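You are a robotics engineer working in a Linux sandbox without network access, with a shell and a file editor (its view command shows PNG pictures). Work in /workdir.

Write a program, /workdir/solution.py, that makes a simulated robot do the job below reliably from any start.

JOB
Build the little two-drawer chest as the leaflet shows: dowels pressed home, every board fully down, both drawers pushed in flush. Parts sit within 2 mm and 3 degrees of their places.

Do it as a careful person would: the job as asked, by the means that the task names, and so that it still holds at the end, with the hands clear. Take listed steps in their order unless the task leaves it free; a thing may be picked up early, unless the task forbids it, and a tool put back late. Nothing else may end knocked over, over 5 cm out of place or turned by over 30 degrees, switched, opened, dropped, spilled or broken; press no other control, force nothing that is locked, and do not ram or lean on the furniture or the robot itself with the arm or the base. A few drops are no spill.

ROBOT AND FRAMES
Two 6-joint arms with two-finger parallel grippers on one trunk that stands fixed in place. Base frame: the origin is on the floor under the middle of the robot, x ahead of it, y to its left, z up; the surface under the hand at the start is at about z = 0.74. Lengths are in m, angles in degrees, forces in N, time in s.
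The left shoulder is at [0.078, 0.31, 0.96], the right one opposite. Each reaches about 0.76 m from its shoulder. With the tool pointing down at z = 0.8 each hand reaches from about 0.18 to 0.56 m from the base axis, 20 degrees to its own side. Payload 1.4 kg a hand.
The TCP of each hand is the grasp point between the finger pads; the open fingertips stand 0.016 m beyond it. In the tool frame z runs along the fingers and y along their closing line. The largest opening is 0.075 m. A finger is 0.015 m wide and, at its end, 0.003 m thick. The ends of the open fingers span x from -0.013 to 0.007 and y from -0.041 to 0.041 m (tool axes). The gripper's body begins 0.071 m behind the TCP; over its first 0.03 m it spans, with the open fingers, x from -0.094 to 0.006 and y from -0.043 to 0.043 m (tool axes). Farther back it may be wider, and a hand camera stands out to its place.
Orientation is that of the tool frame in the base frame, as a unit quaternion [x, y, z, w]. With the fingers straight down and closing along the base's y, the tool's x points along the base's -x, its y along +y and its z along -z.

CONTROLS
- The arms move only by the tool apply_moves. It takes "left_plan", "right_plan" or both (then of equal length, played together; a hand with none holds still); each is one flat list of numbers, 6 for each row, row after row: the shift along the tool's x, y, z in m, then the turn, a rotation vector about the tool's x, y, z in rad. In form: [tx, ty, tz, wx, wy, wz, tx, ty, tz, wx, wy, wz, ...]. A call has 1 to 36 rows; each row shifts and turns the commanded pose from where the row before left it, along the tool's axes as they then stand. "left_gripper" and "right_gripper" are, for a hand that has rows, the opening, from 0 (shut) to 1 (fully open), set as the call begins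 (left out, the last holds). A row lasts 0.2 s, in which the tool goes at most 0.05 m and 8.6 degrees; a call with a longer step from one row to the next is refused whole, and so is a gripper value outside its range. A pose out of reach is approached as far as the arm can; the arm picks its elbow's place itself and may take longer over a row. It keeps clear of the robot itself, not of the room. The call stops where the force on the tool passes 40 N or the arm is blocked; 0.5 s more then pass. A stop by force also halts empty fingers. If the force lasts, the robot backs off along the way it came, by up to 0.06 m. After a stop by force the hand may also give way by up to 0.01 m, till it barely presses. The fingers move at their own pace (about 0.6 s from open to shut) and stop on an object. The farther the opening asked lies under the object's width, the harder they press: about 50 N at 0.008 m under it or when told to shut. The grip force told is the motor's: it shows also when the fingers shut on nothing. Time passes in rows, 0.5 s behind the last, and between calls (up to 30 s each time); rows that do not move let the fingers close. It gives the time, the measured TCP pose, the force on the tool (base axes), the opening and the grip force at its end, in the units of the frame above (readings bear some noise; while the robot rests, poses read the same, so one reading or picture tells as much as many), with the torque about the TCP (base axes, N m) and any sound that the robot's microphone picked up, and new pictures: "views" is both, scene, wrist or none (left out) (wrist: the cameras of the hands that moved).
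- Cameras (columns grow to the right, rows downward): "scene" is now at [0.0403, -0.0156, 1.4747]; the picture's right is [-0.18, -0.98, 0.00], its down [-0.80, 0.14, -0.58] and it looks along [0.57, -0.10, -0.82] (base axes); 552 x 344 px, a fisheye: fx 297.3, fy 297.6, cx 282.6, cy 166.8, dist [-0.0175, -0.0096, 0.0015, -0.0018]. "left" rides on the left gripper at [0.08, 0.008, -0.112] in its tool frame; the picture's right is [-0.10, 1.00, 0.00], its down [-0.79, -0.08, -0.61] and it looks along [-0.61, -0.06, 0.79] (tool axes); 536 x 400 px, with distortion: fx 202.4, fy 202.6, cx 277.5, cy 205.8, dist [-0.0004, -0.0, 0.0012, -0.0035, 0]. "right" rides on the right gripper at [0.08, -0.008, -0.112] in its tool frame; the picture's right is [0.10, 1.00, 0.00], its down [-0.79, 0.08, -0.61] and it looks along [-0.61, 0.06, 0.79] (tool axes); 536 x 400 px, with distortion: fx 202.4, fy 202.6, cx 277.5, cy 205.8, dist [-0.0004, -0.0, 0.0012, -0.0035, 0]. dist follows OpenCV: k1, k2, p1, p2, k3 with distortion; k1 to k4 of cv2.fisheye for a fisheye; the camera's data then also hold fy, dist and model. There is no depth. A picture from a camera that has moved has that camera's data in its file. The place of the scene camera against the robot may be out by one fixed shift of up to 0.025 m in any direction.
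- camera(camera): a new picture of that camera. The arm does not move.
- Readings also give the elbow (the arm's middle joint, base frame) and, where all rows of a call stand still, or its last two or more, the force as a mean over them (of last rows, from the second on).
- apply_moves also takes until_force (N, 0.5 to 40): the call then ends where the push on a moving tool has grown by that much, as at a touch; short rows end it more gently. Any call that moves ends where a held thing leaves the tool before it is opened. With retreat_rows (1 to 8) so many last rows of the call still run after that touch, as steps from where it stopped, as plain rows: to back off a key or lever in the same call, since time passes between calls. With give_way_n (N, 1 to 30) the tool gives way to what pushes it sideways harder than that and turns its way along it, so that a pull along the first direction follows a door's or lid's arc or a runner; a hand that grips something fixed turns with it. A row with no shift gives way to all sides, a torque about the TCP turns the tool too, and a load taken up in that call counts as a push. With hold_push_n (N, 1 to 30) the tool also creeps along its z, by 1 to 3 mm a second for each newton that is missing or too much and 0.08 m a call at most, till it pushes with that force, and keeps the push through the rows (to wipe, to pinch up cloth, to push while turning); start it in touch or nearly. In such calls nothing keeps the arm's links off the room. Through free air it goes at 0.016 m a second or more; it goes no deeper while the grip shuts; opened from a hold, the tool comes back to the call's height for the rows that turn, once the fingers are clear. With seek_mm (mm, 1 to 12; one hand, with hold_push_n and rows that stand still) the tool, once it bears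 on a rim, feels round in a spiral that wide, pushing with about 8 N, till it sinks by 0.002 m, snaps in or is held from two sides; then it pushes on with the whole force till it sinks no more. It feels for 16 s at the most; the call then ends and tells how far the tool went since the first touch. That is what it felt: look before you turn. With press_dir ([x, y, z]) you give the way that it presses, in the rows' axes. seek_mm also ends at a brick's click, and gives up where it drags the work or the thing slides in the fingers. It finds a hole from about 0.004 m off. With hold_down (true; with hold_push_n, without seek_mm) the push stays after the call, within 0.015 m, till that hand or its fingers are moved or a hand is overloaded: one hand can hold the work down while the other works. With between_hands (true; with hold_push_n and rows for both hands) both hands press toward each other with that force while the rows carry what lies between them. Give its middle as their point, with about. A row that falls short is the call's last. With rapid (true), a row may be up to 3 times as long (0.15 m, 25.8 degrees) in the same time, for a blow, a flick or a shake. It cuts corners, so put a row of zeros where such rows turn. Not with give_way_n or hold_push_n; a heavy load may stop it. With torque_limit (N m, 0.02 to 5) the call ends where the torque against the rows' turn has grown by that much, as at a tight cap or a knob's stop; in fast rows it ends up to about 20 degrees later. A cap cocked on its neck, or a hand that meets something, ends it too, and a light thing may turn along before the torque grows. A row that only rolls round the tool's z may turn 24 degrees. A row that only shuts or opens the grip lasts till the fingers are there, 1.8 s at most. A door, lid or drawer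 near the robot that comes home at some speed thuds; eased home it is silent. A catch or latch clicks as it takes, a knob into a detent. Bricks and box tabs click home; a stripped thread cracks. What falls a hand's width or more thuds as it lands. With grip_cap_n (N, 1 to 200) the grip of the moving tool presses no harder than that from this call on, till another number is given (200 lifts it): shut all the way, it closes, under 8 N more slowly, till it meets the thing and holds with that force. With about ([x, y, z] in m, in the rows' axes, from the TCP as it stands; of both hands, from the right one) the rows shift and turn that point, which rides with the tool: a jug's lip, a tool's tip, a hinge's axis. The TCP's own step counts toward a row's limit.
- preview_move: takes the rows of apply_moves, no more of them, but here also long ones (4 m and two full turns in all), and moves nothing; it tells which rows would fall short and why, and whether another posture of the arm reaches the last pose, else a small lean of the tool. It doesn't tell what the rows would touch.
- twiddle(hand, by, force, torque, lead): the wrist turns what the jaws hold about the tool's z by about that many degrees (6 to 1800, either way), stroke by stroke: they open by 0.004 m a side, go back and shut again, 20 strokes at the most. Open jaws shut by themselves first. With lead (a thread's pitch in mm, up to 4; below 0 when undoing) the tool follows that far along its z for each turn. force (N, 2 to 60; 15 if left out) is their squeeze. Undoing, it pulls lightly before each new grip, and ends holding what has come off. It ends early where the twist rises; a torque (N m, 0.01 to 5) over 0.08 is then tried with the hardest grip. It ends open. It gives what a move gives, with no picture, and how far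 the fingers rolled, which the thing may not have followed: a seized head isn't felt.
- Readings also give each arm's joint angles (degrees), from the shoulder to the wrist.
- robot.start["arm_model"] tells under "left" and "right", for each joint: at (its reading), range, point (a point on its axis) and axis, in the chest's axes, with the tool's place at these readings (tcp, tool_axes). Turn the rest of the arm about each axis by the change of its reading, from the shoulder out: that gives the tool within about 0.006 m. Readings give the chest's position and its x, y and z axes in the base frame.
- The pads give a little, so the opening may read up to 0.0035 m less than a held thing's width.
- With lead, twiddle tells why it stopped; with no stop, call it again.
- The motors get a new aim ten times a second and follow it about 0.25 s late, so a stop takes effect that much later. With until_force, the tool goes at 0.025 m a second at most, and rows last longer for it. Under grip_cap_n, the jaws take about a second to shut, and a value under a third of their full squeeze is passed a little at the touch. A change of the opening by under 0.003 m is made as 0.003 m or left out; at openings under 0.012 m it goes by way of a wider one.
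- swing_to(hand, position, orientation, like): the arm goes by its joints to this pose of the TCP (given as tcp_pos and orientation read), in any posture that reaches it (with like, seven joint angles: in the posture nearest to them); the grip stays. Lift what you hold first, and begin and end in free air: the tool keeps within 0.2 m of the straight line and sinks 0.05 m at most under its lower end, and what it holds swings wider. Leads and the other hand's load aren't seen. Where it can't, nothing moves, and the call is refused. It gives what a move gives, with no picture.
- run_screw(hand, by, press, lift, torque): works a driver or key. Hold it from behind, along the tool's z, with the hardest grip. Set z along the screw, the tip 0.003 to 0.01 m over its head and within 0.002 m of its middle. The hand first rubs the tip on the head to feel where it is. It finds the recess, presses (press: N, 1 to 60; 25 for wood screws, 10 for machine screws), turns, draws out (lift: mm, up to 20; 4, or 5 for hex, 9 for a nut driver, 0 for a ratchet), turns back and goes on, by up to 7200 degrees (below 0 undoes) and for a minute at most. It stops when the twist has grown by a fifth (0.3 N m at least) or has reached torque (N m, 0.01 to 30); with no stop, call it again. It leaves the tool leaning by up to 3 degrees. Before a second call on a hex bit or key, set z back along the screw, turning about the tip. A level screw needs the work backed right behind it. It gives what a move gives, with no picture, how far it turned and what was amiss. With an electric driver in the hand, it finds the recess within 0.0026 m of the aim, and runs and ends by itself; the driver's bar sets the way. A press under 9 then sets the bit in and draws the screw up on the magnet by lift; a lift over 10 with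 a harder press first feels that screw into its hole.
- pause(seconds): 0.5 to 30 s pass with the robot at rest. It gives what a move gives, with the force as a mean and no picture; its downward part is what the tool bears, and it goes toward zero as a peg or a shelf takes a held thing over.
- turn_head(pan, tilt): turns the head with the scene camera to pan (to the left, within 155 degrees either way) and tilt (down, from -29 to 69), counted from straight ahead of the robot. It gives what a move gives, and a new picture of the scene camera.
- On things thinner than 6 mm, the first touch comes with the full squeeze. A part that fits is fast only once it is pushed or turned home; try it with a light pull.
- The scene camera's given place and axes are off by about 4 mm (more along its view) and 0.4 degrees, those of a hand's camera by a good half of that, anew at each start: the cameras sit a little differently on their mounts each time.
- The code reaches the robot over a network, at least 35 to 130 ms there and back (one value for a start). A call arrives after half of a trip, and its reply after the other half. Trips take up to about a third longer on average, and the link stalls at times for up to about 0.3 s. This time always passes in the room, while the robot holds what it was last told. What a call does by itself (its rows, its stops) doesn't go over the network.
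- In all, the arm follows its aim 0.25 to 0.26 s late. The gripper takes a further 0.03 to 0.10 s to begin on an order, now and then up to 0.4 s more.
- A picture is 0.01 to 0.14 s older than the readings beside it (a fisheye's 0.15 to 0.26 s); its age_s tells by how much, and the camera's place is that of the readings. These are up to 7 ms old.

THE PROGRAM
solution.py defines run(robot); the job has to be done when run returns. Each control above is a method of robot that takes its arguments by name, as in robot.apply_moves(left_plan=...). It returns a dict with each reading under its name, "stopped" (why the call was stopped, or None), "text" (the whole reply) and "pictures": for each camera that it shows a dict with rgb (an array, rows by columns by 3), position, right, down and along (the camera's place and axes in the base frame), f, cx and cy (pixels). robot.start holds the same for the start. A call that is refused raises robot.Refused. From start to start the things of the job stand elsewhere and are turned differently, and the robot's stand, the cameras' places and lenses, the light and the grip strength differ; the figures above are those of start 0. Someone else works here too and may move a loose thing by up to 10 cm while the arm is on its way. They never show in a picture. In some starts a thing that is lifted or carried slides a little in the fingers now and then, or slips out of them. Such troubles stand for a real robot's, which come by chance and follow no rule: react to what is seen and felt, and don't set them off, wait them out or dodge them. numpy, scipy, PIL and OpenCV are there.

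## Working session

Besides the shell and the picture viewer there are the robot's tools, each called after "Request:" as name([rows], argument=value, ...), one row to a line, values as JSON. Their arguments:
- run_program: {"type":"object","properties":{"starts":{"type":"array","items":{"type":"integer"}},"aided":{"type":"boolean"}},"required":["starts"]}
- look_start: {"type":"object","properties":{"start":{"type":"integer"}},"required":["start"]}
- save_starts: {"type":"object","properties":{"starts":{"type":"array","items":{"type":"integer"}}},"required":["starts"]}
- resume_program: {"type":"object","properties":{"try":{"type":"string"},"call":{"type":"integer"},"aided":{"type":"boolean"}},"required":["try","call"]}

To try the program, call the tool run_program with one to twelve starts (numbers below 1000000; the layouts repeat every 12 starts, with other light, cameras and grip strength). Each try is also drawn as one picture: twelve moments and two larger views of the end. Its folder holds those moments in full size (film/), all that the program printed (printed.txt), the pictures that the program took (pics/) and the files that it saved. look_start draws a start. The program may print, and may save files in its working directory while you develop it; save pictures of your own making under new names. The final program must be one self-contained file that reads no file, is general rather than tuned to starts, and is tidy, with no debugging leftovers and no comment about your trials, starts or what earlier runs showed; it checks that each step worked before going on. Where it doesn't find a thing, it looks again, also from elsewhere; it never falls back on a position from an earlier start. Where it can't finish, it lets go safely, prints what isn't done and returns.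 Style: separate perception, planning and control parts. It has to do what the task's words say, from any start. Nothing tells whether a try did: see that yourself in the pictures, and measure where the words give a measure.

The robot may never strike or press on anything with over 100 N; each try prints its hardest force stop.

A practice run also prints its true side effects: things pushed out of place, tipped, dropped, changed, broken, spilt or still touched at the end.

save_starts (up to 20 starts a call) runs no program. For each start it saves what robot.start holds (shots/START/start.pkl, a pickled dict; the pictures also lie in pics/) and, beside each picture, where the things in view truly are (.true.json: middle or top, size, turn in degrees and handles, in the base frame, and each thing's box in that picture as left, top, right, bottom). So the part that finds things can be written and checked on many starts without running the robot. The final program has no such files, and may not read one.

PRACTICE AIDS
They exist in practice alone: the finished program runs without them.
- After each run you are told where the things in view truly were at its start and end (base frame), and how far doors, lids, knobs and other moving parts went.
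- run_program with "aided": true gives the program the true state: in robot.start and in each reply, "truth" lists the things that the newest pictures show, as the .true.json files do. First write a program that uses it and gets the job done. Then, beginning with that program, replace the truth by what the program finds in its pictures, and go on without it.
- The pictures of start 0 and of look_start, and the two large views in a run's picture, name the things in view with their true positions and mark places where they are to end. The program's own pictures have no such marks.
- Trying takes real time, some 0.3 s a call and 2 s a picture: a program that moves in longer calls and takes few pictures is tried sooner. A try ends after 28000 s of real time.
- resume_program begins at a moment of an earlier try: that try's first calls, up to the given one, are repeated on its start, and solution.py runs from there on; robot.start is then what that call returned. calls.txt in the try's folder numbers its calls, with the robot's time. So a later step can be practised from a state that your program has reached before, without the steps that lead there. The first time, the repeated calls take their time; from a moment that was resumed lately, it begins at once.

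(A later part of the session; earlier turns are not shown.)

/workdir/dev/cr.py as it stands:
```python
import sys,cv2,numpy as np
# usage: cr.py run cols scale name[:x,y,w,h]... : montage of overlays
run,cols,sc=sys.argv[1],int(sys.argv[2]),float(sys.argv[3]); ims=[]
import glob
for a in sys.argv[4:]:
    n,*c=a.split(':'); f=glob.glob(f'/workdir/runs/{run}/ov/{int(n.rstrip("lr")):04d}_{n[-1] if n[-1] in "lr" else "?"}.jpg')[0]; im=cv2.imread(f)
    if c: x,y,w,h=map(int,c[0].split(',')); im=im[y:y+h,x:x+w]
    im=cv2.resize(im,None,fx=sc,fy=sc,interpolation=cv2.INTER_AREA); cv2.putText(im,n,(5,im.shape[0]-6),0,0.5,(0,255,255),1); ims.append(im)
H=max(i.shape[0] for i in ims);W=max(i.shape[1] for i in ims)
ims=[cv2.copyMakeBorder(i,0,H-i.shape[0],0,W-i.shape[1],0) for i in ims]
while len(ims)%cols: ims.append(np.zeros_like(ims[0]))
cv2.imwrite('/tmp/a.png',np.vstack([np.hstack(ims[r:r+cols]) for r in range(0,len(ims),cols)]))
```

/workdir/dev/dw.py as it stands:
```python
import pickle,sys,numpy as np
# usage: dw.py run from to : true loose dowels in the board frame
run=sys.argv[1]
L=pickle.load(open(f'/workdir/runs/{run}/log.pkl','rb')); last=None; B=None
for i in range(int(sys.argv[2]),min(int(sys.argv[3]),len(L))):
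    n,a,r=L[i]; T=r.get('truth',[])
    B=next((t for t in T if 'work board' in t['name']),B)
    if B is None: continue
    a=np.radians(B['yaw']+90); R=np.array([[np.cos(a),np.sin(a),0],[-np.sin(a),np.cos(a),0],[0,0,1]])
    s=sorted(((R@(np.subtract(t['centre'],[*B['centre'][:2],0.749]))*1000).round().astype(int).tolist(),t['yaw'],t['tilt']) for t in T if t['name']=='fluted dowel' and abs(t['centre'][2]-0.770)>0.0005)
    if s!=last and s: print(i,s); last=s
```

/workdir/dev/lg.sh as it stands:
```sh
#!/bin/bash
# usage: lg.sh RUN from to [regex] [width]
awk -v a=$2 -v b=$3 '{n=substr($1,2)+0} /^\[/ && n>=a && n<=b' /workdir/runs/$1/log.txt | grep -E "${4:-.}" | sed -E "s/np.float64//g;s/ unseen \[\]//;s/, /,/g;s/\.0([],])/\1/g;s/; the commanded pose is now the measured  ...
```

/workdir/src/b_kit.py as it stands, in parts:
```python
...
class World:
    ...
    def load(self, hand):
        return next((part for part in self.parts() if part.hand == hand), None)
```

View /tmp/a.png

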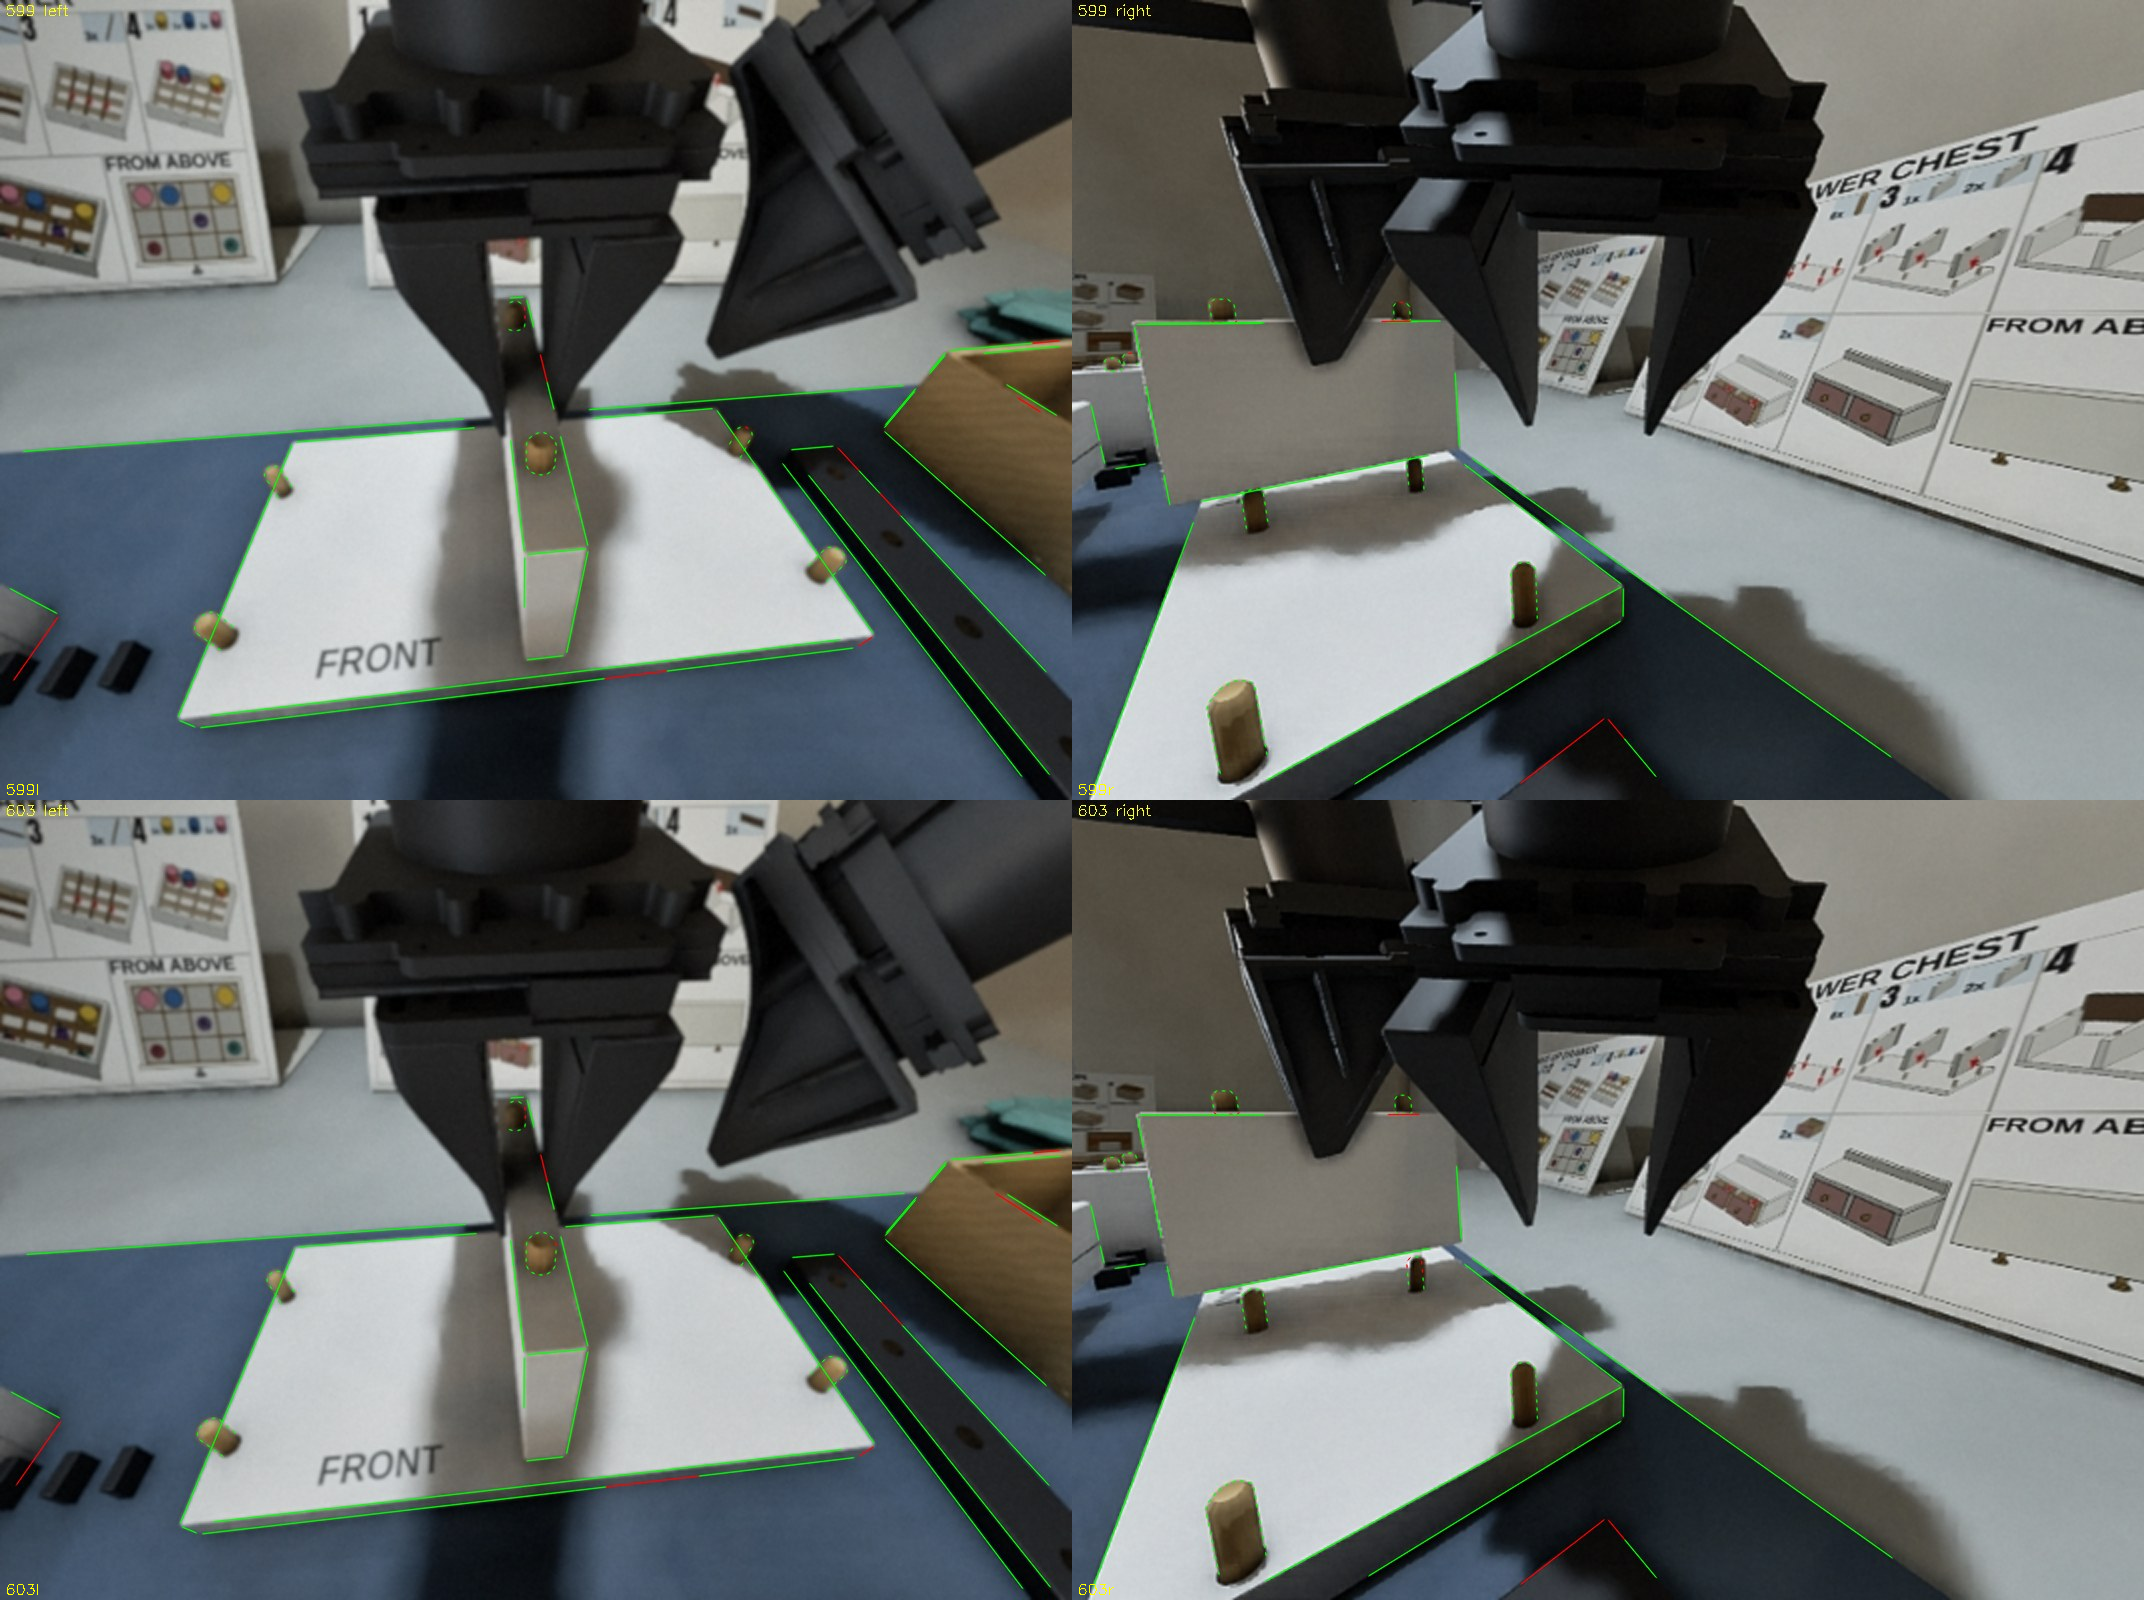

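```bash
cd /workdir; python3 dev/cr.py 037_start128 2 1.0 481r 486r
```

```text
(no output)
```

View /tmp/a.png

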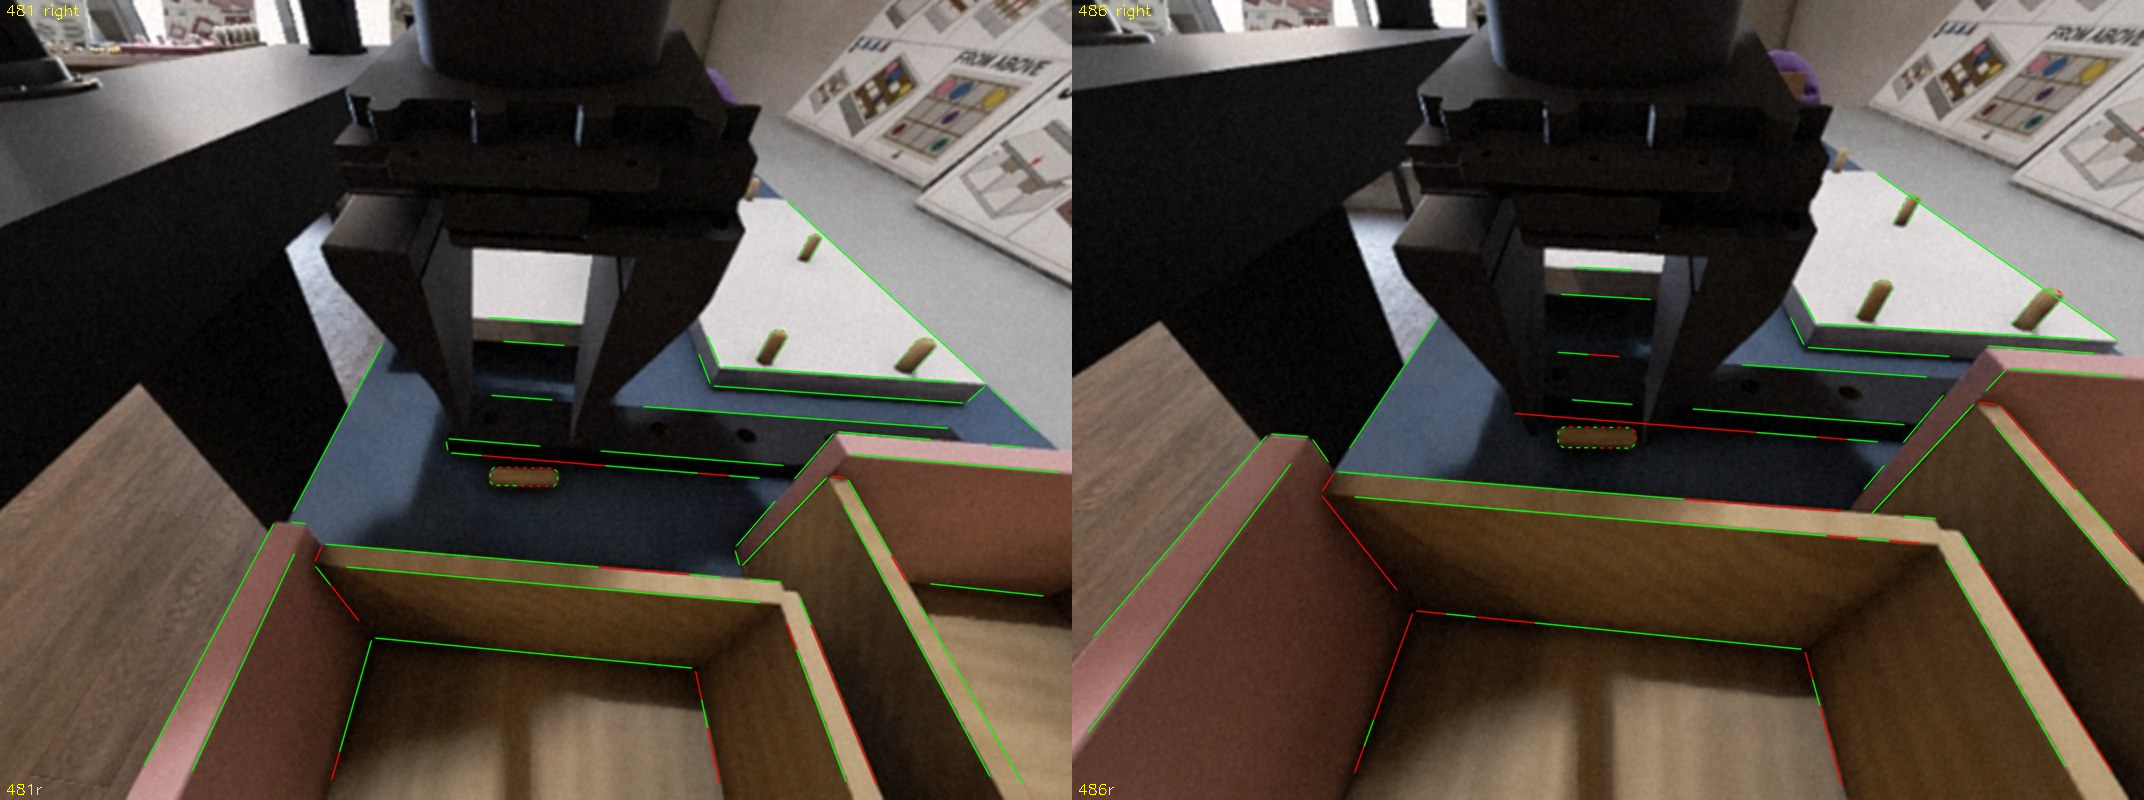

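```bash
cd /workdir; for r in 133 136; do echo "--- $r"; dev/lg.sh 037_start$r 0 620 '== (pick|join|nudge|take|set_down|lay_out|hand_over|still|slid|reloc)|TROUBLE|!' 150 | grep -v snap | head -60; done
```

```text
--- 133
54 == slid [411,104.8] [417.1,104.1] ([419,100,749],[0,0,1])
66 == pick [1.2,-32,4.3] [1.4,-32,4] right -2.1 True known 6 empty 6
70 == pick [-7.6,-81,3.8] [1.4,-32,4] right -2.1 True known 5 empty 6
81 == hand_over ('right',[-2.3,-0.2,18.2],[-0.9,0,0.43],10.0)
101 == hand_over ('left',[-0.5,0.1,23],[0.19,0,0.98],8.0)
145 == join dowel ([30.1,-127.6,21],[0.1,0.1,0]) ([113.8,-128,21],170,180) ([84.7,0.1,0.2],[0,-0.1,-0.1]) ([85,-0.5,8],-1,0)
155 == pick [-114.7,-210.2,4.3] [1.4,-32,4] right -2.9 True known 5 empty 5
157 == still_there [-114.3,-210.6,4.2] True
169 == lay_out ('right',[-4.4,-0,12.4],[0,1,0],30.0)
176 == pick [-111.6,-91.8,43.9] [-111.6,-90.1,44] left -0.2 False known 5 empty 5
188 TROUBLE the left fingers have missed their hold
189   ! {'heard': 'thud,thud'}
205 == still_there [-54.2,-206.9,4] True
205 == take drawer ([-133.7,-280.1,-0.1],[-0.1,-0.3,0.1]) ([-85.9,-279.5,36],0,0) right -0.2 [4,-3.3,70.7] [ 0.    0.21 -0.98]
216 == set_down drawer ([-177.7,-293.4,0],[0,0,-19.8])
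225 == pick [-54.2,-206.9,4] [-55.6,-206.1,4] left -0.8 False known 4 empty 5
237 == hand_over ('left',[13.9,0.1,10],[0.96,-0,-0.27],7.0)
285 == join dowel ([-42,-127.4,20.9],[0.2,0.1,-0]) ([42.8,-127.8,21],36,180) ([85,-0.3,0.1],[0.1,-0.1,0.1]) ([85,-0.5,8],0,0)
298 == still_there [-121.7,-149.3,4.1] True
298 == take top ([-99.9,0.1,25],[0.1,-0,-0.1]) ([-99,0.7,45],-1,0) left -0.2 [61.5,3.3,35.7] [ 0.   -0.21 -0.98]
309 == set_down top ([-100,30,25],[0,0,0])
318 == pick [-121.7,-149.3,4.1] [-122.6,-147.9,4] right -2.3 False known 3 empty 4
328 == hand_over ('right',[11.4,-0.2,11.1],[0.99,-0.01,-0.14],9.5)
371 == join dowel ([-41.9,127.5,20.9],[-0,0.1,0]) ([43.2,127.3,21],132,1) ([85.1,0.3,0.1],[0,-0.1,0.1]) ([84,-0.5,8],0,0)
382 == nudge [278.4,-82.2,-5.5] [276.6,-84.8,-5] right -2.5 known 2 empty 3
403 == nudge [263.3,-84.9,-4.9] [262.5,-86.6,-5] right -0.2 known 2 empty 3
429 == nudge [258.6,-85.2,-5] [257.5,-87.5,-5] right -0.1 known 2 empty 3
453 == still_there [1.6,-31.4,4.2] True
453 == take top ([-99.6,29.6,24.8],[-0,0,0]) ([-99.5,30.7,45],0,0) left -0.2 [61.5,3.3,35.7] [ 0.   -0.21 -0.98]
467 == set_down top ([-130,30,25],[0,0,0])
475 == pick [1.8,-31.9,4.2] [0.4,-32,4] right -0.7 True known 2 empty 3
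486 == lay_out ('right',[-4.2,-0.2,15.4],[-0.95,0,0.32],17.5)
493 == pick [-144.8,-62.6,43.9] [-145.1,-61.5,44] right -0.2 False known 2 empty 3
501 == hand_over ('right',[9.3,-0.1,12.3],[0.98,-0,-0.18],11.5)
545 == join dowel ([29.4,127.5,21],[-0.1,-0.1,0]) ([115.2,127,21],267,179) ([85,0.1,0.5],[0,0,0]) ([85,-0.5,8],0,0)
557 == nudge [252.9,-87.8,-5.1] [251.5,-90.4,-5] right -0.2 known 1 empty 2
580 == nudge [246.6,-91.4,-4.9] [245.4,-94.3,-5] right -0.2 known 1 empty 2
593 == pick [238.7,-97.1,-4.5] [239.3,-97.2,-5] right -2.9 True known 1 empty 2
605 == lay_out ('right',[1.4,-0.1,15.4],[0.01,1,0.01],30.0)
612 == pick [-139.1,-64.9,43.9] [-140.1,-63.6,44] right -0.2 False known 1 empty 2
--- 136
53 == slid [405,198] [409.8,198] ([410,196,749],[0,0,2])
63 == pick [-104.4,-208.5,3.7] [-106.3,-208.4,4] left -0.6 True known 6 empty 6
75 == lay_out ('left',[5.1,-0.1,12.8],[0.84,-0,-0.54],16.0)
76   ! {'stopped': 'row 9 (left hand): the held thing left the tool'}
76 TROUBLE row 9 (left hand): the held thing left the tool
81 == pick [-29.2,-153.7,3.7] [-30.4,-154,4] left -2.2 True known 5 empty 6
93 == lay_out ('left',[-5,0.1,14.2],[-0.01,1,-0.01],30.0)
100 == pick [-112.9,-60.9,44.2] [-113.2,-60.1,44] right -0.6 False known 5 empty 6
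110   ! {'heard': 'thud'}
111 == hand_over ('right',[9.9,0.1,9.9],[0.95,-0.01,-0.3],11.0)
150 == join dowel ([-41.7,-0.2,20.5],[0.1,0.1,-0]) ([44,-0.5,21],205,179) ([86,0.5,0.3],[0.1,0.1,0.1]) ([86,-1,8],0,0)
150 == pick [-120.6,-72.7,44.2] [-10.4,-69.7,4] right -0.2 False known 5 empty 5
153 == pick [-66.8,-207.2,4.1] [-10.4,-69.7,4] left -1.7 True known 4 empty 5
165 == lay_out ('left',[3.9,-0.7,13.4],[0.02,1,0.03],30.0)
174 == pick [-130.3,-90.9,44] [-131.2,-90.5,44] right -0.2 False known 4 empty 5
187 == hand_over ('right',[9.9,0.1,11.6],[0.99,0.01,-0.12],11.0)
231 == join dowel ([30,-0.2,20.8],[0.1,0,-0]) ([116,-1.1,21],-54,1) ([86.4,0.5,-0.1],[0,0,0.1]) ([86,-1,8],0,0)
231 == pick [-8.9,-69.4,4] [-10.4,-69.7,4] left -2.6 True known 3 empty 4
234 == still_there [-9,-69.3,4] True
248 == lay_out ('left',[-5.4,-0.2,12.6],[0.05,1,0.04],30.0)
255 == pick [-132.9,-90.8,44] [-133.2,-90.4,44] right -0.2 False known 3 empty 4
265 == hand_over ('right',[8.2,0.1,11.1],[0.99,0,-0.14],12.5)
321 TROUBLE the dowel has not found its hole
325 == lay_out ('left',[0.9,0,10.9],[0.56,0.02,0.83],21.0)
333 == pick [-129,-90.5,44] [-130.2,-90.5,44] right -0.2 False known 3 empty 4
350 == hand_over ('right',[8.2,0.1,12.5],[1,-0.01,-0.08],13.0)
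394 == join dowel ([-42.4,127.5,20.7],[-0.1,-0.1,0.1]) ([44.5,127.5,21],-35,178) ([85.9,-0.3,0.5],[-0,0.3,0.1]) ([86,-1,8],0,0)
396 == pick [45.8,-192,16.4] [268.2,-171.5,-5] left -1.4 True known 3 empty 3
400 == pick [23.5,-184.6,15.4] [268.2,-171.5,-5] left -0.7 True known 4 empty 3
418 == nudge [287.6,-146.9,-5] [286.9,-150.1,-5] left -0.0 known 2 empty 3
429 == pick [61.9,-190.4,15.5] [268.2,-171.5,-5] left -2.3 True known 3 empty 3
445 == nudge [279.9,-144.6,-5] [279,-146.8,-5] left -0.0 known 2 empty 3
470 == pick [52.2,-189.6,15.8] [44,-0.5,21] left -1.5 True known 4 empty 3
479 TROUBLE the left fingers have missed their hold
486 == still_there [10.4,-214.8,3.7] False
491 == pick [57.4,-183.5,15.3] [44,-0.5,21] left -1.1 True known 3 empty 3
495 == still_there [40.1,-194.5,16.1] True
495 == take drawer ([50.9,-329.7,0.3],[-0.1,-0,106]) ([35.1,-283.4,36],106,0) right -0.2 [4,3.3,70.7] [ 0.   -0.21 -0.98]
508 == set_down drawer ([99.4,-348.1,0],[0,0,61])
518 == pick [40.1,-194.5,16.1] [268.2,-171.5,-5] right -0.6 False known 3 empty 3
520 == nudge [266.5,-144,-4.9] [266.1,-146.4,-5] left -0.0 known 3 empty 3
531 == pick [252.4,-139.9,-4] [252.2,-142.9,-5] left -2.4 True known 3 empty 3
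544 == hand_over ('left',[1.6,0.1,17.6],[-0.72,0.01,0.7],12.5)
568 == hand_over ('right',[10.7,-0.1,18.7],[0.77,-0.01,0.64],9.0)
611 == join dowel ([29.7,127.6,20.9],[-0.3,-0,0.1]) ([117.5,127,21],170,1) ([86.3,0.4,0.2],[0.1,0.1,0.1]) ([86,-1,8],0,0)
611 == nudge [270.2,-170.4,-5.6] [268.2,-171.5,-5] left -1.5 known 2 empty 2
620 == pick [246.4,-162.1,-4] [245.4,-163.7,-5] left -2.1 True known 2 empty 2
```

```bash
cd /workdir; dev/lg.sh 037_start133 169 190 . 200; python3 dev/dw.py 037_start133 165 192 | cut -c1-250; echo; dev/lg.sh 037_start136 100 111 . 200; python3 dev/dw.py 037_start136 70 112 | cut -c1-250; cat dev/picks.py
```

```text
169 look r [(236,267)] ('held',(9,5),[-4.4,-0,12.4],[0,1,0])
169 == lay_out ('right',[-4.4,-0,12.4],[0,1,0],30.0)
171 look r [(320,361)] ('held',(18,18),[-4.3,-0.3,13.6],[0.08,1,0.05])
172 settle r [-0.1,-0.3,-0.1]
174 fingers r 38.8 38.7 tip [-117.2,-92.7,40.5]
176 look r [(304,341)]
176 == pick [-111.6,-91.8,43.9] [-111.6,-90.1,44] left -0.2 False known 5 empty 5
179 look l [(196,204)]
180 settle l [0.6,-0.4,-0.2]
181 look l [(175,182)]
185 settle l [0.1,0.3,0.5]
186 look l [(175,178)]
188 fingers l 0.0 0.0 tip [-109.3,-101.2,40.6]
188 TROUBLE the left fingers have missed their hold
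188 == recover 
189   ! {'heard': 'thud,thud'}
165 [([-123, -148, 4], 71.0, 90), ([-116, -210, 4], -81.0, 90), ([-56, -206, 4], 39.0, 90)]
167 [([-123, -148, 4], 71.0, 90), ([-118, -209, 4], -81.0, 89), ([-56, -206, 4], 39.0, 90)]
168 [([-123, -148, 4], 71.0, 90), ([-117, -209, 42], -81.0, 89), ([-56, -206, 4], 39.0, 90)]
169 [([-123, -148, 4], 71.0, 90), ([-117, -209, 42], -81.0, 89), ([-56, -206, 4], 39.0, 90), ([1, -32, 4], 82.0, 90)]
170 [([-123, -148, 4], 71.0, 90), ([-111, -92, 73], -170.0, 90), ([-56, -206, 4], 39.0, 90), ([1, -32, 4], 82.0, 90)]
171 [([-123, -148, 4], 71.0, 90), ([-111, -92, 73], -170.0, 90), ([-56, -206, 4], 39.0, 90)]
172 [([-123, -148, 4], 71.0, 90), ([-111, -90, 52], -170.0, 89), ([-56, -206, 4], 39.0, 90)]
173 [([-123, -148, 4], 71.0, 90), ([-112, -91, 44], -170.0, 89), ([-56, -206, 4], 39.0, 90)]
174 [([-123, -148, 4], 71.0, 90), ([-112, -90, 44], -171.0, 90), ([-56, -206, 4], 39.0, 90)]
179 [([-123, -148, 4], 71.0, 90), ([-112, -90, 44], -171.0, 90), ([-56, -206, 4], 39.0, 90), ([1, -32, 4], 82.0, 90)]
181 [([-123, -148, 4], 71.0, 90), ([-112, -90, 44], -171.0, 90), ([-56, -206, 4], 39.0, 90)]
188 [([-247, 83, -706], 147.0, 35), ([-123, -148, 4], 71.0, 90), ([-56, -206, 4], 39.0, 90)]
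189 [([-175, -8, -745], 138.0, 90), ([-123, -148, 4], 71.0, 90), ([-56, -206, 4], 39.0, 90)]

100 look l [(309,324)]
100 == pick [-112.9,-60.9,44.2] [-113.2,-60.1,44] right -0.6 False known 5 empty 6
103 look r [(169,183)]
106 settle r [0.2,-0.4,-1.1]
107 look r [(197,213)]
109 fingers r 0.0 6.4 tip [-111.2,-49.4,41.6]
110   ! {'heard': 'thud'}
111 look r [(189,221)] unseen [('dowel',(22,0))] ('held',(14,13),[9.9,0.1,9.9],[0.95,-0.01,-0.3])
111 == hand_over ('right',[9.9,0.1,9.9],[0.95,-0.01,-0.3],11.0)
70 [([-106, -208, 4], 10.0, 90), ([-68, -207, 4], 87.0, 90), ([-30, -154, 4], 84.0, 90), ([-10, -70, 4], 21.0, 90)]
73 [([-105, -210, 5], 12.0, 91), ([-68, -207, 4], 87.0, 90), ([-30, -154, 4], 84.0, 90), ([-10, -70, 4], 21.0, 90)]
74 [([-105, -210, 43], 13.0, 91), ([-68, -207, 4], 87.0, 90), ([-30, -154, 4], 84.0, 90), ([-10, -70, 4], 21.0, 90)]
75 [([-105, -211, 44], 13.0, 91), ([-68, -207, 4], 87.0, 90), ([-30, -154, 4], 84.0, 90), ([-10, -70, 4], 21.0, 90)]
76 [([-122, -72, 44], 4.0, 90), ([-68, -207, 4], 87.0, 90), ([-30, -154, 4], 84.0, 90), ([-10, -70, 4], 21.0, 90)]
83 [([-122, -72, 44], 4.0, 90), ([-68, -207, 4], 87.0, 90), ([-30, -154, 4], 84.0, 90), ([-10, -70, 4], 21.0, 90), ([268, -171, -5], -116.0, 90)]
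85 [([-122, -72, 44], 4.0, 90), ([-68, -207, 4], 87.0, 90), ([-30, -154, 4], 84.0, 90), ([-10, -70, 4], 21.0, 90)]
89 [([-122, -72, 44], 4.0, 90), ([-30, -154, 4], 84.0, 90), ([-10, -70, 4], 21.0, 90)]
91 [([-122, -72, 44], 4.0, 90), ([-31, -154, 4], 81.0, 91), ([-10, -70, 4], 21.0, 90)]
92 [([-122, -72, 44], 4.0, 90), ([-32, -153, 42], 81.0, 91), ([-10, -70, 4], 21.0, 90)]
93 [([-122, -72, 44], 4.0, 90), ([-68, -207, 4], 87.0, 90), ([-32, -153, 42], 81.0, 91), ([-10, -70, 4], 21.0, 90)]
94 [([-122, -72, 44], 4.0, 90), ([-113, -61, 75], 157.0, 94), ([-68, -207, 4], 87.0, 90), ([-10, -70, 4], 21.0, 90)]
96 [([-122, -72, 44], 4.0, 90), ([-112, -60, 51], 160.0, 93), ([-68, -207, 4], 87.0, 90), ([-10, -70, 4], 21.0, 90)]
97 [([-123, -72, 44], 2.0, 90), ([-113, -60, 49], 158.0, 94), ([-68, -207, 4], 87.0, 90), ([-10, -70, 4], 21.0, 90)]
98 [([-123, -73, 44], 3.0, 90), ([-113, -60, 44], 175.0, 90), ([-68, -207, 4], 87.0, 90), ([-10, -70, 4], 21.0, 90)]
103 [([-123, -73, 44], 3.0, 90), ([-113, -60, 44], 175.0, 90), ([-68, -207, 4], 87.0, 90)]
109 [([-280, 46, -525], -144.0, 143), ([-113, -59, 44], 176.0, 89), ([-68, -207, 4], 87.0, 90)]
110 [([-305, 107, -745], -127.0, 90), ([-115, -61, 80], 175.0, 90), ([-68, -207, 4], 87.0, 90)]
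111 [([-305, 107, -745], -127.0, 90), ([-114, -61, 80], 175.0, 90), ([-68, -207, 4], 87.0, 90)]
import re,sys,glob,pickle,numpy as np
from scipy.spatial.transform import Rotation
rows=[]
for f in sorted(sum([glob.glob(f'/workdir/runs/{p}*/log.txt') for p in sys.argv[1:]],[])):
    try: L=pickle.load(open(f[:-3]+'pkl','rb'))
    except Exception: continue
    lines=open(f).read().split('\n'); first=int(re.match(r'\[(\d+)',lines[0])[1])
    if first>30: continue
    cur=None
    for l in lines:
        m=re.match(r'\[(\d+) .*== pick (\[.*?\]) (\[.*?\]|None) (left|right) (\S+) (True|False)',l)
        if m: cur=m; continue
        if '==' in l: cur=None
        m=re.match(r'\[(\d+) .*fingers (l|r) 0.0 (\S+) tip (\[.*\])',l)
        if m and cur:
            i=int(m[1]); h=cur[4]; r=L[i][2]; R=Rotation.from_quat(r[h+'_orientation']).as_matrix(); tip=np.array(r[h+'_tcp_pos'])+R[:,2]*0.016
            def near(rng,p):
                for j in rng:
                    if 0<=j<len(L):
                        c=[t for t in L[j][2].get('truth',[]) if t['name']=='fluted dowel' and 60<t['tilt']<120 and np.linalg.norm(np.subtract(t['centre'],p))<0.12]
                        if c: return min(c,key=lambda t:np.linalg.norm(np.subtract(t['centre'],p)))
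            d=near(range(i-2,i-9,-1),tip)
            if d is None or np.linalg.norm(d['centre']-tip)>0.03: cur=None; continue
            a=np.radians(d['yaw']+90); skew=np.degrees(np.arcsin(abs(R[:,1]@[np.cos(a),np.sin(a),0])))
            tilt=np.degrees(np.arctan2(-R[2,0],-R[2,2])); w=float(m[3]); e=near(range(i,i+8),d['centre'])
            mv=np.linalg.norm(np.subtract(e['centre'],d['centre']))*1000 if e else -1
            rows.append((f[14:-8],i,h[0],cur[6][0],float(cur[5]),round(skew),round(tilt),w,round(mv),eval(cur[2]),eval(m[4]))); cur=None
pickle.dump(rows,open('/tmp/picks.pkl','wb'))
for sq in 'FT':
  for s0,s1 in ((0,25),(25,55),(55,75),(75,91)):
    for t0,t1 in ((-60,-10),(-10,20),(20,33),(33,70)):
        s=[r for r in rows if r[3]==sq and s0<=r[5]<s1 and t0<=r[6]<t1]
        if s: print(sq,'skew',s0,'tilt',t0,'n',len(s),'miss',[r[8] for r in s if r[7]<5.3])
```

```bash
cd /workdir; python3 dev/cr.py 037_start133 2 1.2 181l:300,250,500,400 186l:300,250,500,400; cp /tmp/a.png /tmp/b.png;  python3 dev/cr.py 037_start136 2 1.2 103r:300,250,500,400 107r:300,250,500,400; python3 -c "
import cv2,numpy as np
cv2.imwrite('/tmp/a.png',np.vstack([cv2.imread('/tmp/b.png'),cv2.imread('/tmp/a.png')]))"
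python3 - <<'E'
import pickle,numpy as np
from scipy.spatial.transform import Rotation as R
for run,h,rng in (('133','left',range(185,190)),('136','right',range(106,111))):
  L=pickle.load(open(f'/workdir/runs/037_start{run}/log.pkl','rb'))
  for i in rng:
    n,a,r=L[i]; print(i,n,{k:v for k,v in a.items() if 'plan' not in k},r['t'],r[h+'_width'],r[h+'_wrist_force'],r[h+'_tcp_pos'],R.from_quat(r[h+'_orientation']).as_matrix().T.round(2).tolist()[1:])
E
```

```text
185 apply_moves {} 418.2 0.0176 [0.0, 0.8, -0.2] [0.3128, 0.0106, 0.819] [[0.98, 0.19, -0.07], [-0.05, -0.13, -0.99]]
186 apply_moves {'views': 'wrist'} 419.0 0.0176 [-0.4, 0.0, -0.5] [0.3128, 0.0106, 0.819] [[0.98, 0.19, -0.07], [-0.05, -0.13, -0.99]]
187 apply_moves {} 421.0 0.0176 [-1.5, 0.1, 5.3] [0.3116, 0.0113, 0.8057] [[0.98, 0.19, -0.07], [-0.05, -0.12, -0.99]]
188 apply_moves {'left_gripper': 0.0} 422.0 0.0 [1.2, -0.8, 5.3] [0.3123, 0.0104, 0.8056] [[0.98, 0.18, -0.07], [-0.05, -0.12, -0.99]]
189 apply_moves {} 422.9 0.0 [-0.5, 1.1, 2.3] [0.3131, 0.0109, 0.8062] [[0.98, 0.19, -0.07], [-0.05, -0.12, -0.99]]
106 apply_moves {} 253.8 0.0179 [2.9, 5.6, -0.5] [0.3016, 0.1405, 0.821] [[-0.99, 0.11, -0.03], [0.06, 0.27, -0.96]]
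107 apply_moves {'views': 'wrist'} 254.6 0.0179 [2.3, 5.6, -0.3] [0.3016, 0.1405, 0.8211] [[-0.99, 0.11, -0.03], [0.06, 0.27, -0.96]]
108 apply_moves {} 256.7 0.0179 [0.7, 1.6, 4.9] [0.3005, 0.1409, 0.8097] [[-0.99, 0.1, -0.02], [0.05, 0.27, -0.96]]
109 apply_moves {'right_gripper': 0.0} 257.8 0.0064 [-3.5, -4.7, 3.2] [0.2992, 0.1425, 0.8096] [[-0.99, 0.1, -0.02], [0.05, 0.28, -0.96]]
110 apply_moves {} 259.8 0.0064 [-0.7, 1.1, -1.7] [0.2997, 0.1402, 0.8471] [[-0.99, 0.11, -0.02], [0.05, 0.28, -0.96]]
```

View /tmp/a.png

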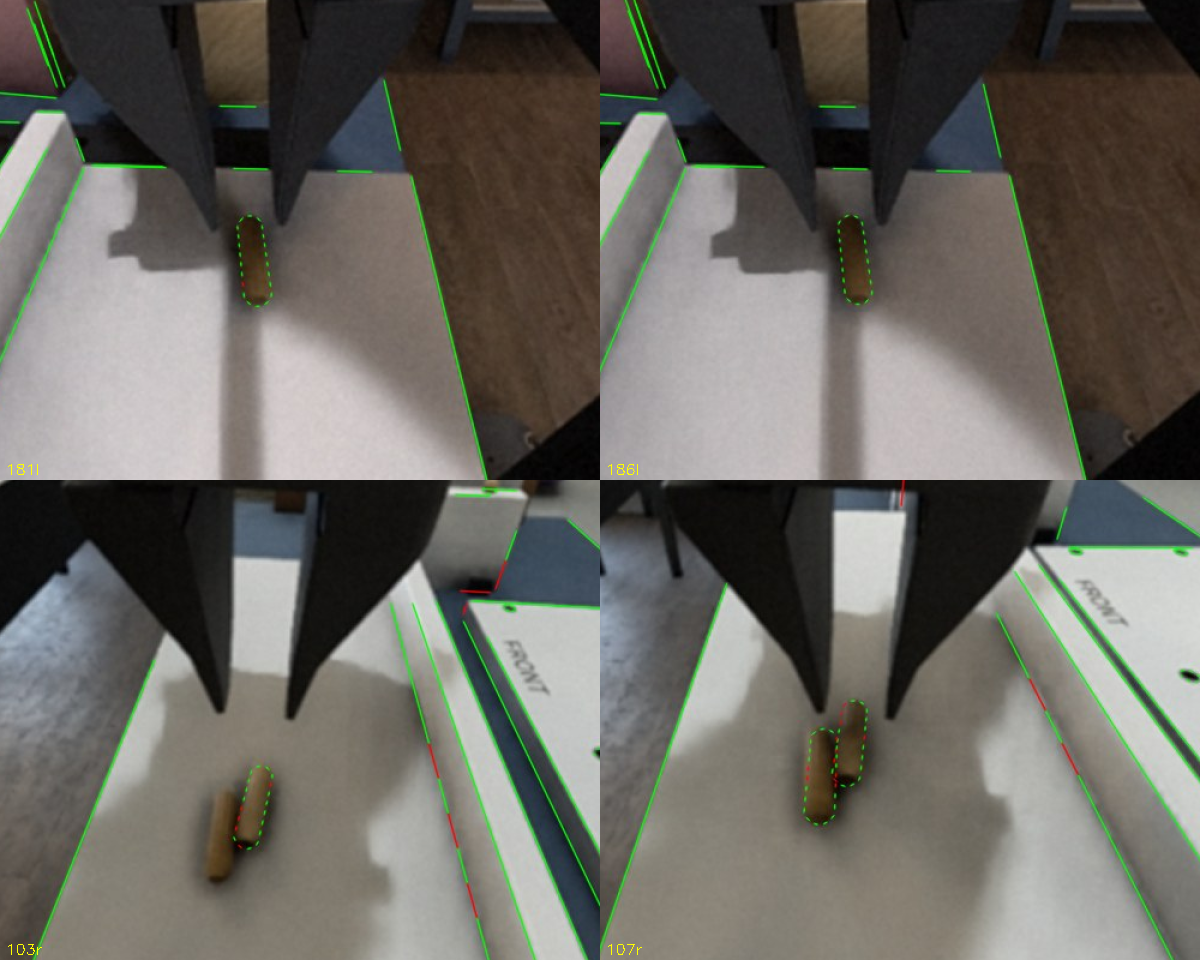

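```bash
cd /workdir; python3 dev/picks.py 02 03; grep -n "grip_cap" -r src dev/*.py | head; cat dev/y5.py; cat src/j_survey.py
```

```text
F skew 0 tilt -10 n 319 miss [0, 71]
T skew 0 tilt -60 n 9 miss []
T skew 0 tilt -10 n 44 miss []
T skew 0 tilt 20 n 26 miss []
T skew 0 tilt 33 n 35 miss [4, 16, 0]
T skew 25 tilt -10 n 3 miss []
T skew 25 tilt 20 n 3 miss []
T skew 25 tilt 33 n 21 miss [6, 9, 16, 0, 33]
T skew 55 tilt -60 n 1 miss []
T skew 55 tilt -10 n 25 miss [9, 53, 11]
T skew 55 tilt 20 n 10 miss [3]
T skew 55 tilt 33 n 12 miss [76, 17, 31, 4, 22, 7, 1, 83]
T skew 75 tilt -60 n 2 miss []
T skew 75 tilt -10 n 68 miss [9, 12]
T skew 75 tilt 20 n 32 miss [3, 3, 8, 4, 7]
T skew 75 tilt 33 n 28 miss [0, 7]
def run(robot): stages(robot,['set_dowels'])


# ======================================================================================
# The job: finding the board and the loose parts
# ======================================================================================

BOARD_LEVEL = 0.749
DRAWER_AREA = (-0.185, 0.3, -0.37, 0.37)
DOWEL_AREA = (-0.2, 0.42, -0.42, 0.42)
# Tool places (x, y toward the hand's side, z) and attitudes (swing, tilt, roll) for the first pictures.
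FIRST_VIEWS = [(-0.03, 0.1, 0.2, 0, 15, 0), (0, 0.06, 0.17, 0, 25, 50), (-0.02, 0.12, 0.16, 0, 20, -50),
               (-0.05, 0.08, 0.15, 30, 25, 0), (-0.03, 0.12, 0.16, -25, 25, 0)]


class Survey:
    """Finds out where the board, the hands and the loose parts are."""

    def __init__(self, rig):
        self.rig, self.world, self.cal, self.plan = rig, rig.world, rig.cal, rig.plan

    def begin(self):
        self.rig.follow({hand: np.linspace(self.rig.arms[hand].q, parked(hand), 8)[1:] for hand in HANDS}, 0.04)
        self.overview()
        for hand in HANDS:
            self.calibrate(hand)

    def scene(self):
        """A scene picture that is fitted to the board, and the board's pose as this camera has it."""
        for pan, tilt in ((6, 55), (0, 50), (18, 58), (-10, 60)):
            picture = Picture(self.rig.call('turn_head', pan=pan, tilt=tilt)['pictures']['scene'])
            rough = find_board(picture, BOARD_LEVEL)
            if rough is not None:
                picture.pose, picture.cov = inverse(rough) @ picture.given, spread(15, 15, 15, 0.8, 0.8, 0.8)
                known = [part for part in self.world.parts() if not part.lost and not part.hand]
                picture.blockers = [self.world.room]
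                refine([picture], known, [], picture.blockers)
                if picture.sound:
                    board = picture.given @ inverse(picture.pose)
                    return picture, pose([*board[:2, 3], BOARD_LEVEL], rot_z(heading(board)))
        raise Trouble('the work board is not in sight')

    def overview(self):
        """Places the board and the drawers by the scene camera."""
        picture, board = self.scene()
        self.cal.set_board(board, 15 * MM, 1.2 * DEG)
        self.add_drawers(picture)

    def relocate(self):
        """Finds the parts that are no longer where they were: from near by, or else over the whole board."""
        self.rig.park(*HANDS)
        for part in self.world.lost():
            if part not in self.world.drawers:
                self.look_for(part)
        self.rig.park(*HANDS)
        picture = self.scene()[0]
        self.world.drawers = [drawer for drawer in self.world.drawers if drawer not in self.world.lost()]
        self.add_drawers(picture)
        for part in self.world.lost():
            if not self.recognise(picture, part, 0.5):
                raise Trouble(f'the {part.name} is nowhere to be seen')

    def look_for(self, part):
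        """Looks from well above at the place that a lost part was taken from, and at the one where it was last."""
        for place in (part.taken_from, part.pose):
            part.pose, points = place, apply(place, part.shell(0.03))
            part.doubt(4 * RESTING)
            picture = self.look_at(points, np.ones(len(points)), floor=0.14)
            if not part.lost or picture and picture.sound and self.recognise(picture, part, 0.65):
                return

    def recognise(self, picture, part, share):
        """Tries a lost part in a picture at all places to which it may have gone or leant, and tells if it was found."""
        places = [shifted(part.pose, (x, y, 0)) for x, y in itertools.product(np.arange(-0.1, 0.11, 0.025), repeat=2)]
        places += [part.pose @ pose((x, 0, 0), rot_x(lean * DEG)) for x in (0, -0.015, 0.015) for lean in (-10, 10, -22, 22)]
        place = track_down(picture, part, self.world.besides(part), places, spread(10, 10, 3, 2, 2, 8), share)
        if place is not None:
            part.pose, part.lost = place, False
            part.doubt(spread(3, 3, 3, 1, 1, 2))
        return place is not None

    def shift_board(self, board, shift, turn):
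        self.world.room.pose = inverse(board) @ self.cal.board() @ self.world.room.pose
        self.cal.set_board(board, shift, turn)
        self.rig.carry()

    def add_drawers(self, picture):
        masks = []
        for _ in range(4):
            picture.solids, picture.free = Solids(self.world.parts() + masks), None
            place = spot_drawer(picture, DRAWER_AREA) if len(self.world.drawers) < 2 else None
            if place is None:
                break
            drawer = make_drawer(place)
            drawer.doubt(spread(5, 5, 2, 1.5, 1.5, 4))
            (self.world.drawers if confirm(picture, drawer, self.world.parts()) else masks).append(drawer)
            drawer.rest(0)
            drawer.stir(2)

    def calibrate(self, hand):
        side = 1 if hand == 'left' else -1
        sound, offsets = 0, []
        for x, y, z, swing, tilt, roll in FIRST_VIEWS:
            place = np.array([x, side * y, z])
            outward = unit((place - apply(inverse(self.cal.board()), SHOULDER[hand])) * [1, 1, 0])
            R = tool_axes(np.arctan2(outward[1], outward[0]) - side * swing * DEG, tilt * DEG, roll * DEG)
            tools = np.array([pose(place - back * outward, R) for back in np.arange(0, 0.25, 0.01)])
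            reachable = joint_room(self.cal.joints(hand, tools)) > 3 * DEG
            if reachable.any():
                self.rig.travel(hand, tools[reachable.argmax()], FULL_OPENING)
                picture = self.rig.look(hand)[0][0]
                sound += picture.sound
                offsets.append(spot_fingers(picture, self.rig.arms[hand].width, self.cal.fingers[hand]))
        self.rig.park(hand)
        offsets = [offset for offset in offsets if offset is not None]
        if sound < 3 or not offsets:
            raise Trouble(f'the {hand} camera does not make out the board and the fingers')
        self.cal.fingers[hand] = self.cal.fingers[hand] @ step_pose(np.median(offsets, axis=0))

    def look_at(self, points, weights, floor=0.0):
        """Takes the picture that shows most of some weighted points, with the fingers over a floor; None if no hand can look there."""
        views = {hand: self.plan.view(hand, points, weights, floor) for hand in HANDS}
        hand = max(HANDS, key=lambda hand: views[hand][1])
        if views[hand][0] is None:
            return None
        self.rig.go(hand, views[hand][0])
        return self.rig.look(hand)[0][0]

    def watch(self, part, way):
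        """Posts the free hand where its camera shows the chest and a held part on its way there."""
        hand = other(part.hand)
        tool = self.plan.vantage(hand, part, way)[0]
        if tool is not None:
            self.rig.travel(hand, tool)
            self.rig.onlooker = hand
        self.rig.look(part.hand)

    def inspect(self, part):
        """Measures how a part stands on the chest, and tells if it was seen."""
        views = {hand: self.plan.vantage(hand, part) for hand in HANDS}
        hand = min(HANDS, key=lambda hand: views[hand][1])
        if views[hand][0] is None:
            raise Trouble(f'no hand can look at the {part.name}')
        self.rig.go(hand, views[hand][0])
        part.stir(0.5)
        return part in self.rig.look(hand)[1]

    def under_top(self):
        """What a dowel can lie on if it has rolled under the loose top, and the area there."""
        top = self.world.top
        return self.plan.things([top]), np.repeat(top.pose[:2, 3], 2) + [-0.085, 0.085, -0.155, 0.155]

    def update_dowels(self, picture, area=DOWEL_AREA):
        """Strikes out the loose dowels that a picture does not show where it should, and enters the new ones."""
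        if not picture.sound:
            return
        counts = picture.counts
        for dowel in self.world.loose_dowels():
            looked, found = counts.get(dowel, (0, 0))
            if looked >= 10 and found < 0.45 * looked:
                self.world.dowels.remove(dowel)
        picture.solids, picture.free = Solids(self.world.parts() + picture.blockers[1:]), None
        for place in spot_dowels(picture, self.plan.things(), area) + spot_dowels(picture, *self.under_top()):
            dowel = make_dowel(place)
            dowel.doubt(spread(1, 1, 3, 3, 3, 1) if stands(dowel) else spread(2, 2, 0.4, 2, 2, 8))
            if confirm(picture, dowel, self.world.parts()) and stands_out(picture, dowel):
                axis, eye = apply(dowel.pose, [[0, 0, z] for z in (-0.008, 0, 0.008)]), picture.pose[:3, 3]
                twice = self.world.dowels and np.isfinite(Solids(self.world.dowels).cast(eye, axis - eye)[0]).any()
                # Next to a drawer, wood counts as a dowel only if the drawer itself has been made out.
                walled = any(Solids([drawer]).distance(axis).min() < (0.002 if looked < 1.7 * found else 0.02)
                             for drawer, (looked, found) in counts.items() if drawer in self.world.drawers)
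                fitted = Solids([self.world.chest.pegs()]).distance(axis + np.linspace(0, 0.03, 7)[:, None, None] * unit(eye - axis)).min() < 0.005
                if not (twice or walled or fitted) and Solids(self.world.parts()).distance(axis).max() > 0.002:
                    self.world.dowels.append(dowel)

    def still_there(self, dowel):
        """Takes another look at a loose dowel, and strikes it out unless it shows."""
        points = apply(dowel.pose, dowel.shell()) + 0.002 * UP
        picture = self.look_at(points, np.ones(len(points)))
        if picture is not None and not stands_out(picture, dowel):
            self.world.dowels.remove(dowel)
        return dowel in self.world.dowels

    def find_dowels(self, wanted, near=None, views=12):
        """Looks round, first near the holder or a given point, until so many loose dowels are known."""
        layers = resting_places(self.plan.things(), DOWEL_AREA, 0.008), resting_places(*self.under_top(), 0.02)
        points = np.vstack([points[open_] for points, open_ in layers])
        middle = np.c_[np.clip(points[:, 0], -0.12, 0.3), np.full(len(points), HOLDER_Y * MM)] if near is None else near[:2]
        weights = np.exp(-np.linalg.norm(points[:, :2] - middle, axis=1) / 0.05) * np.where(points[:, 2] > 0.03, 0.1, 1)
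        for _ in range(views):
            if len(self.world.loose_dowels()) >= wanted:
                break
            some = self.plan.random.choice(len(points), 700, p=weights / weights.sum())
            picture = self.look_at(points[some], np.ones(len(some)))
            weights[some] *= 0.1 if picture is None else 0.7
            if picture is not None:
                weights *= 1.02 - np.minimum(1, 1.5 * sight(picture, points)[1])
                self.update_dowels(picture)
```

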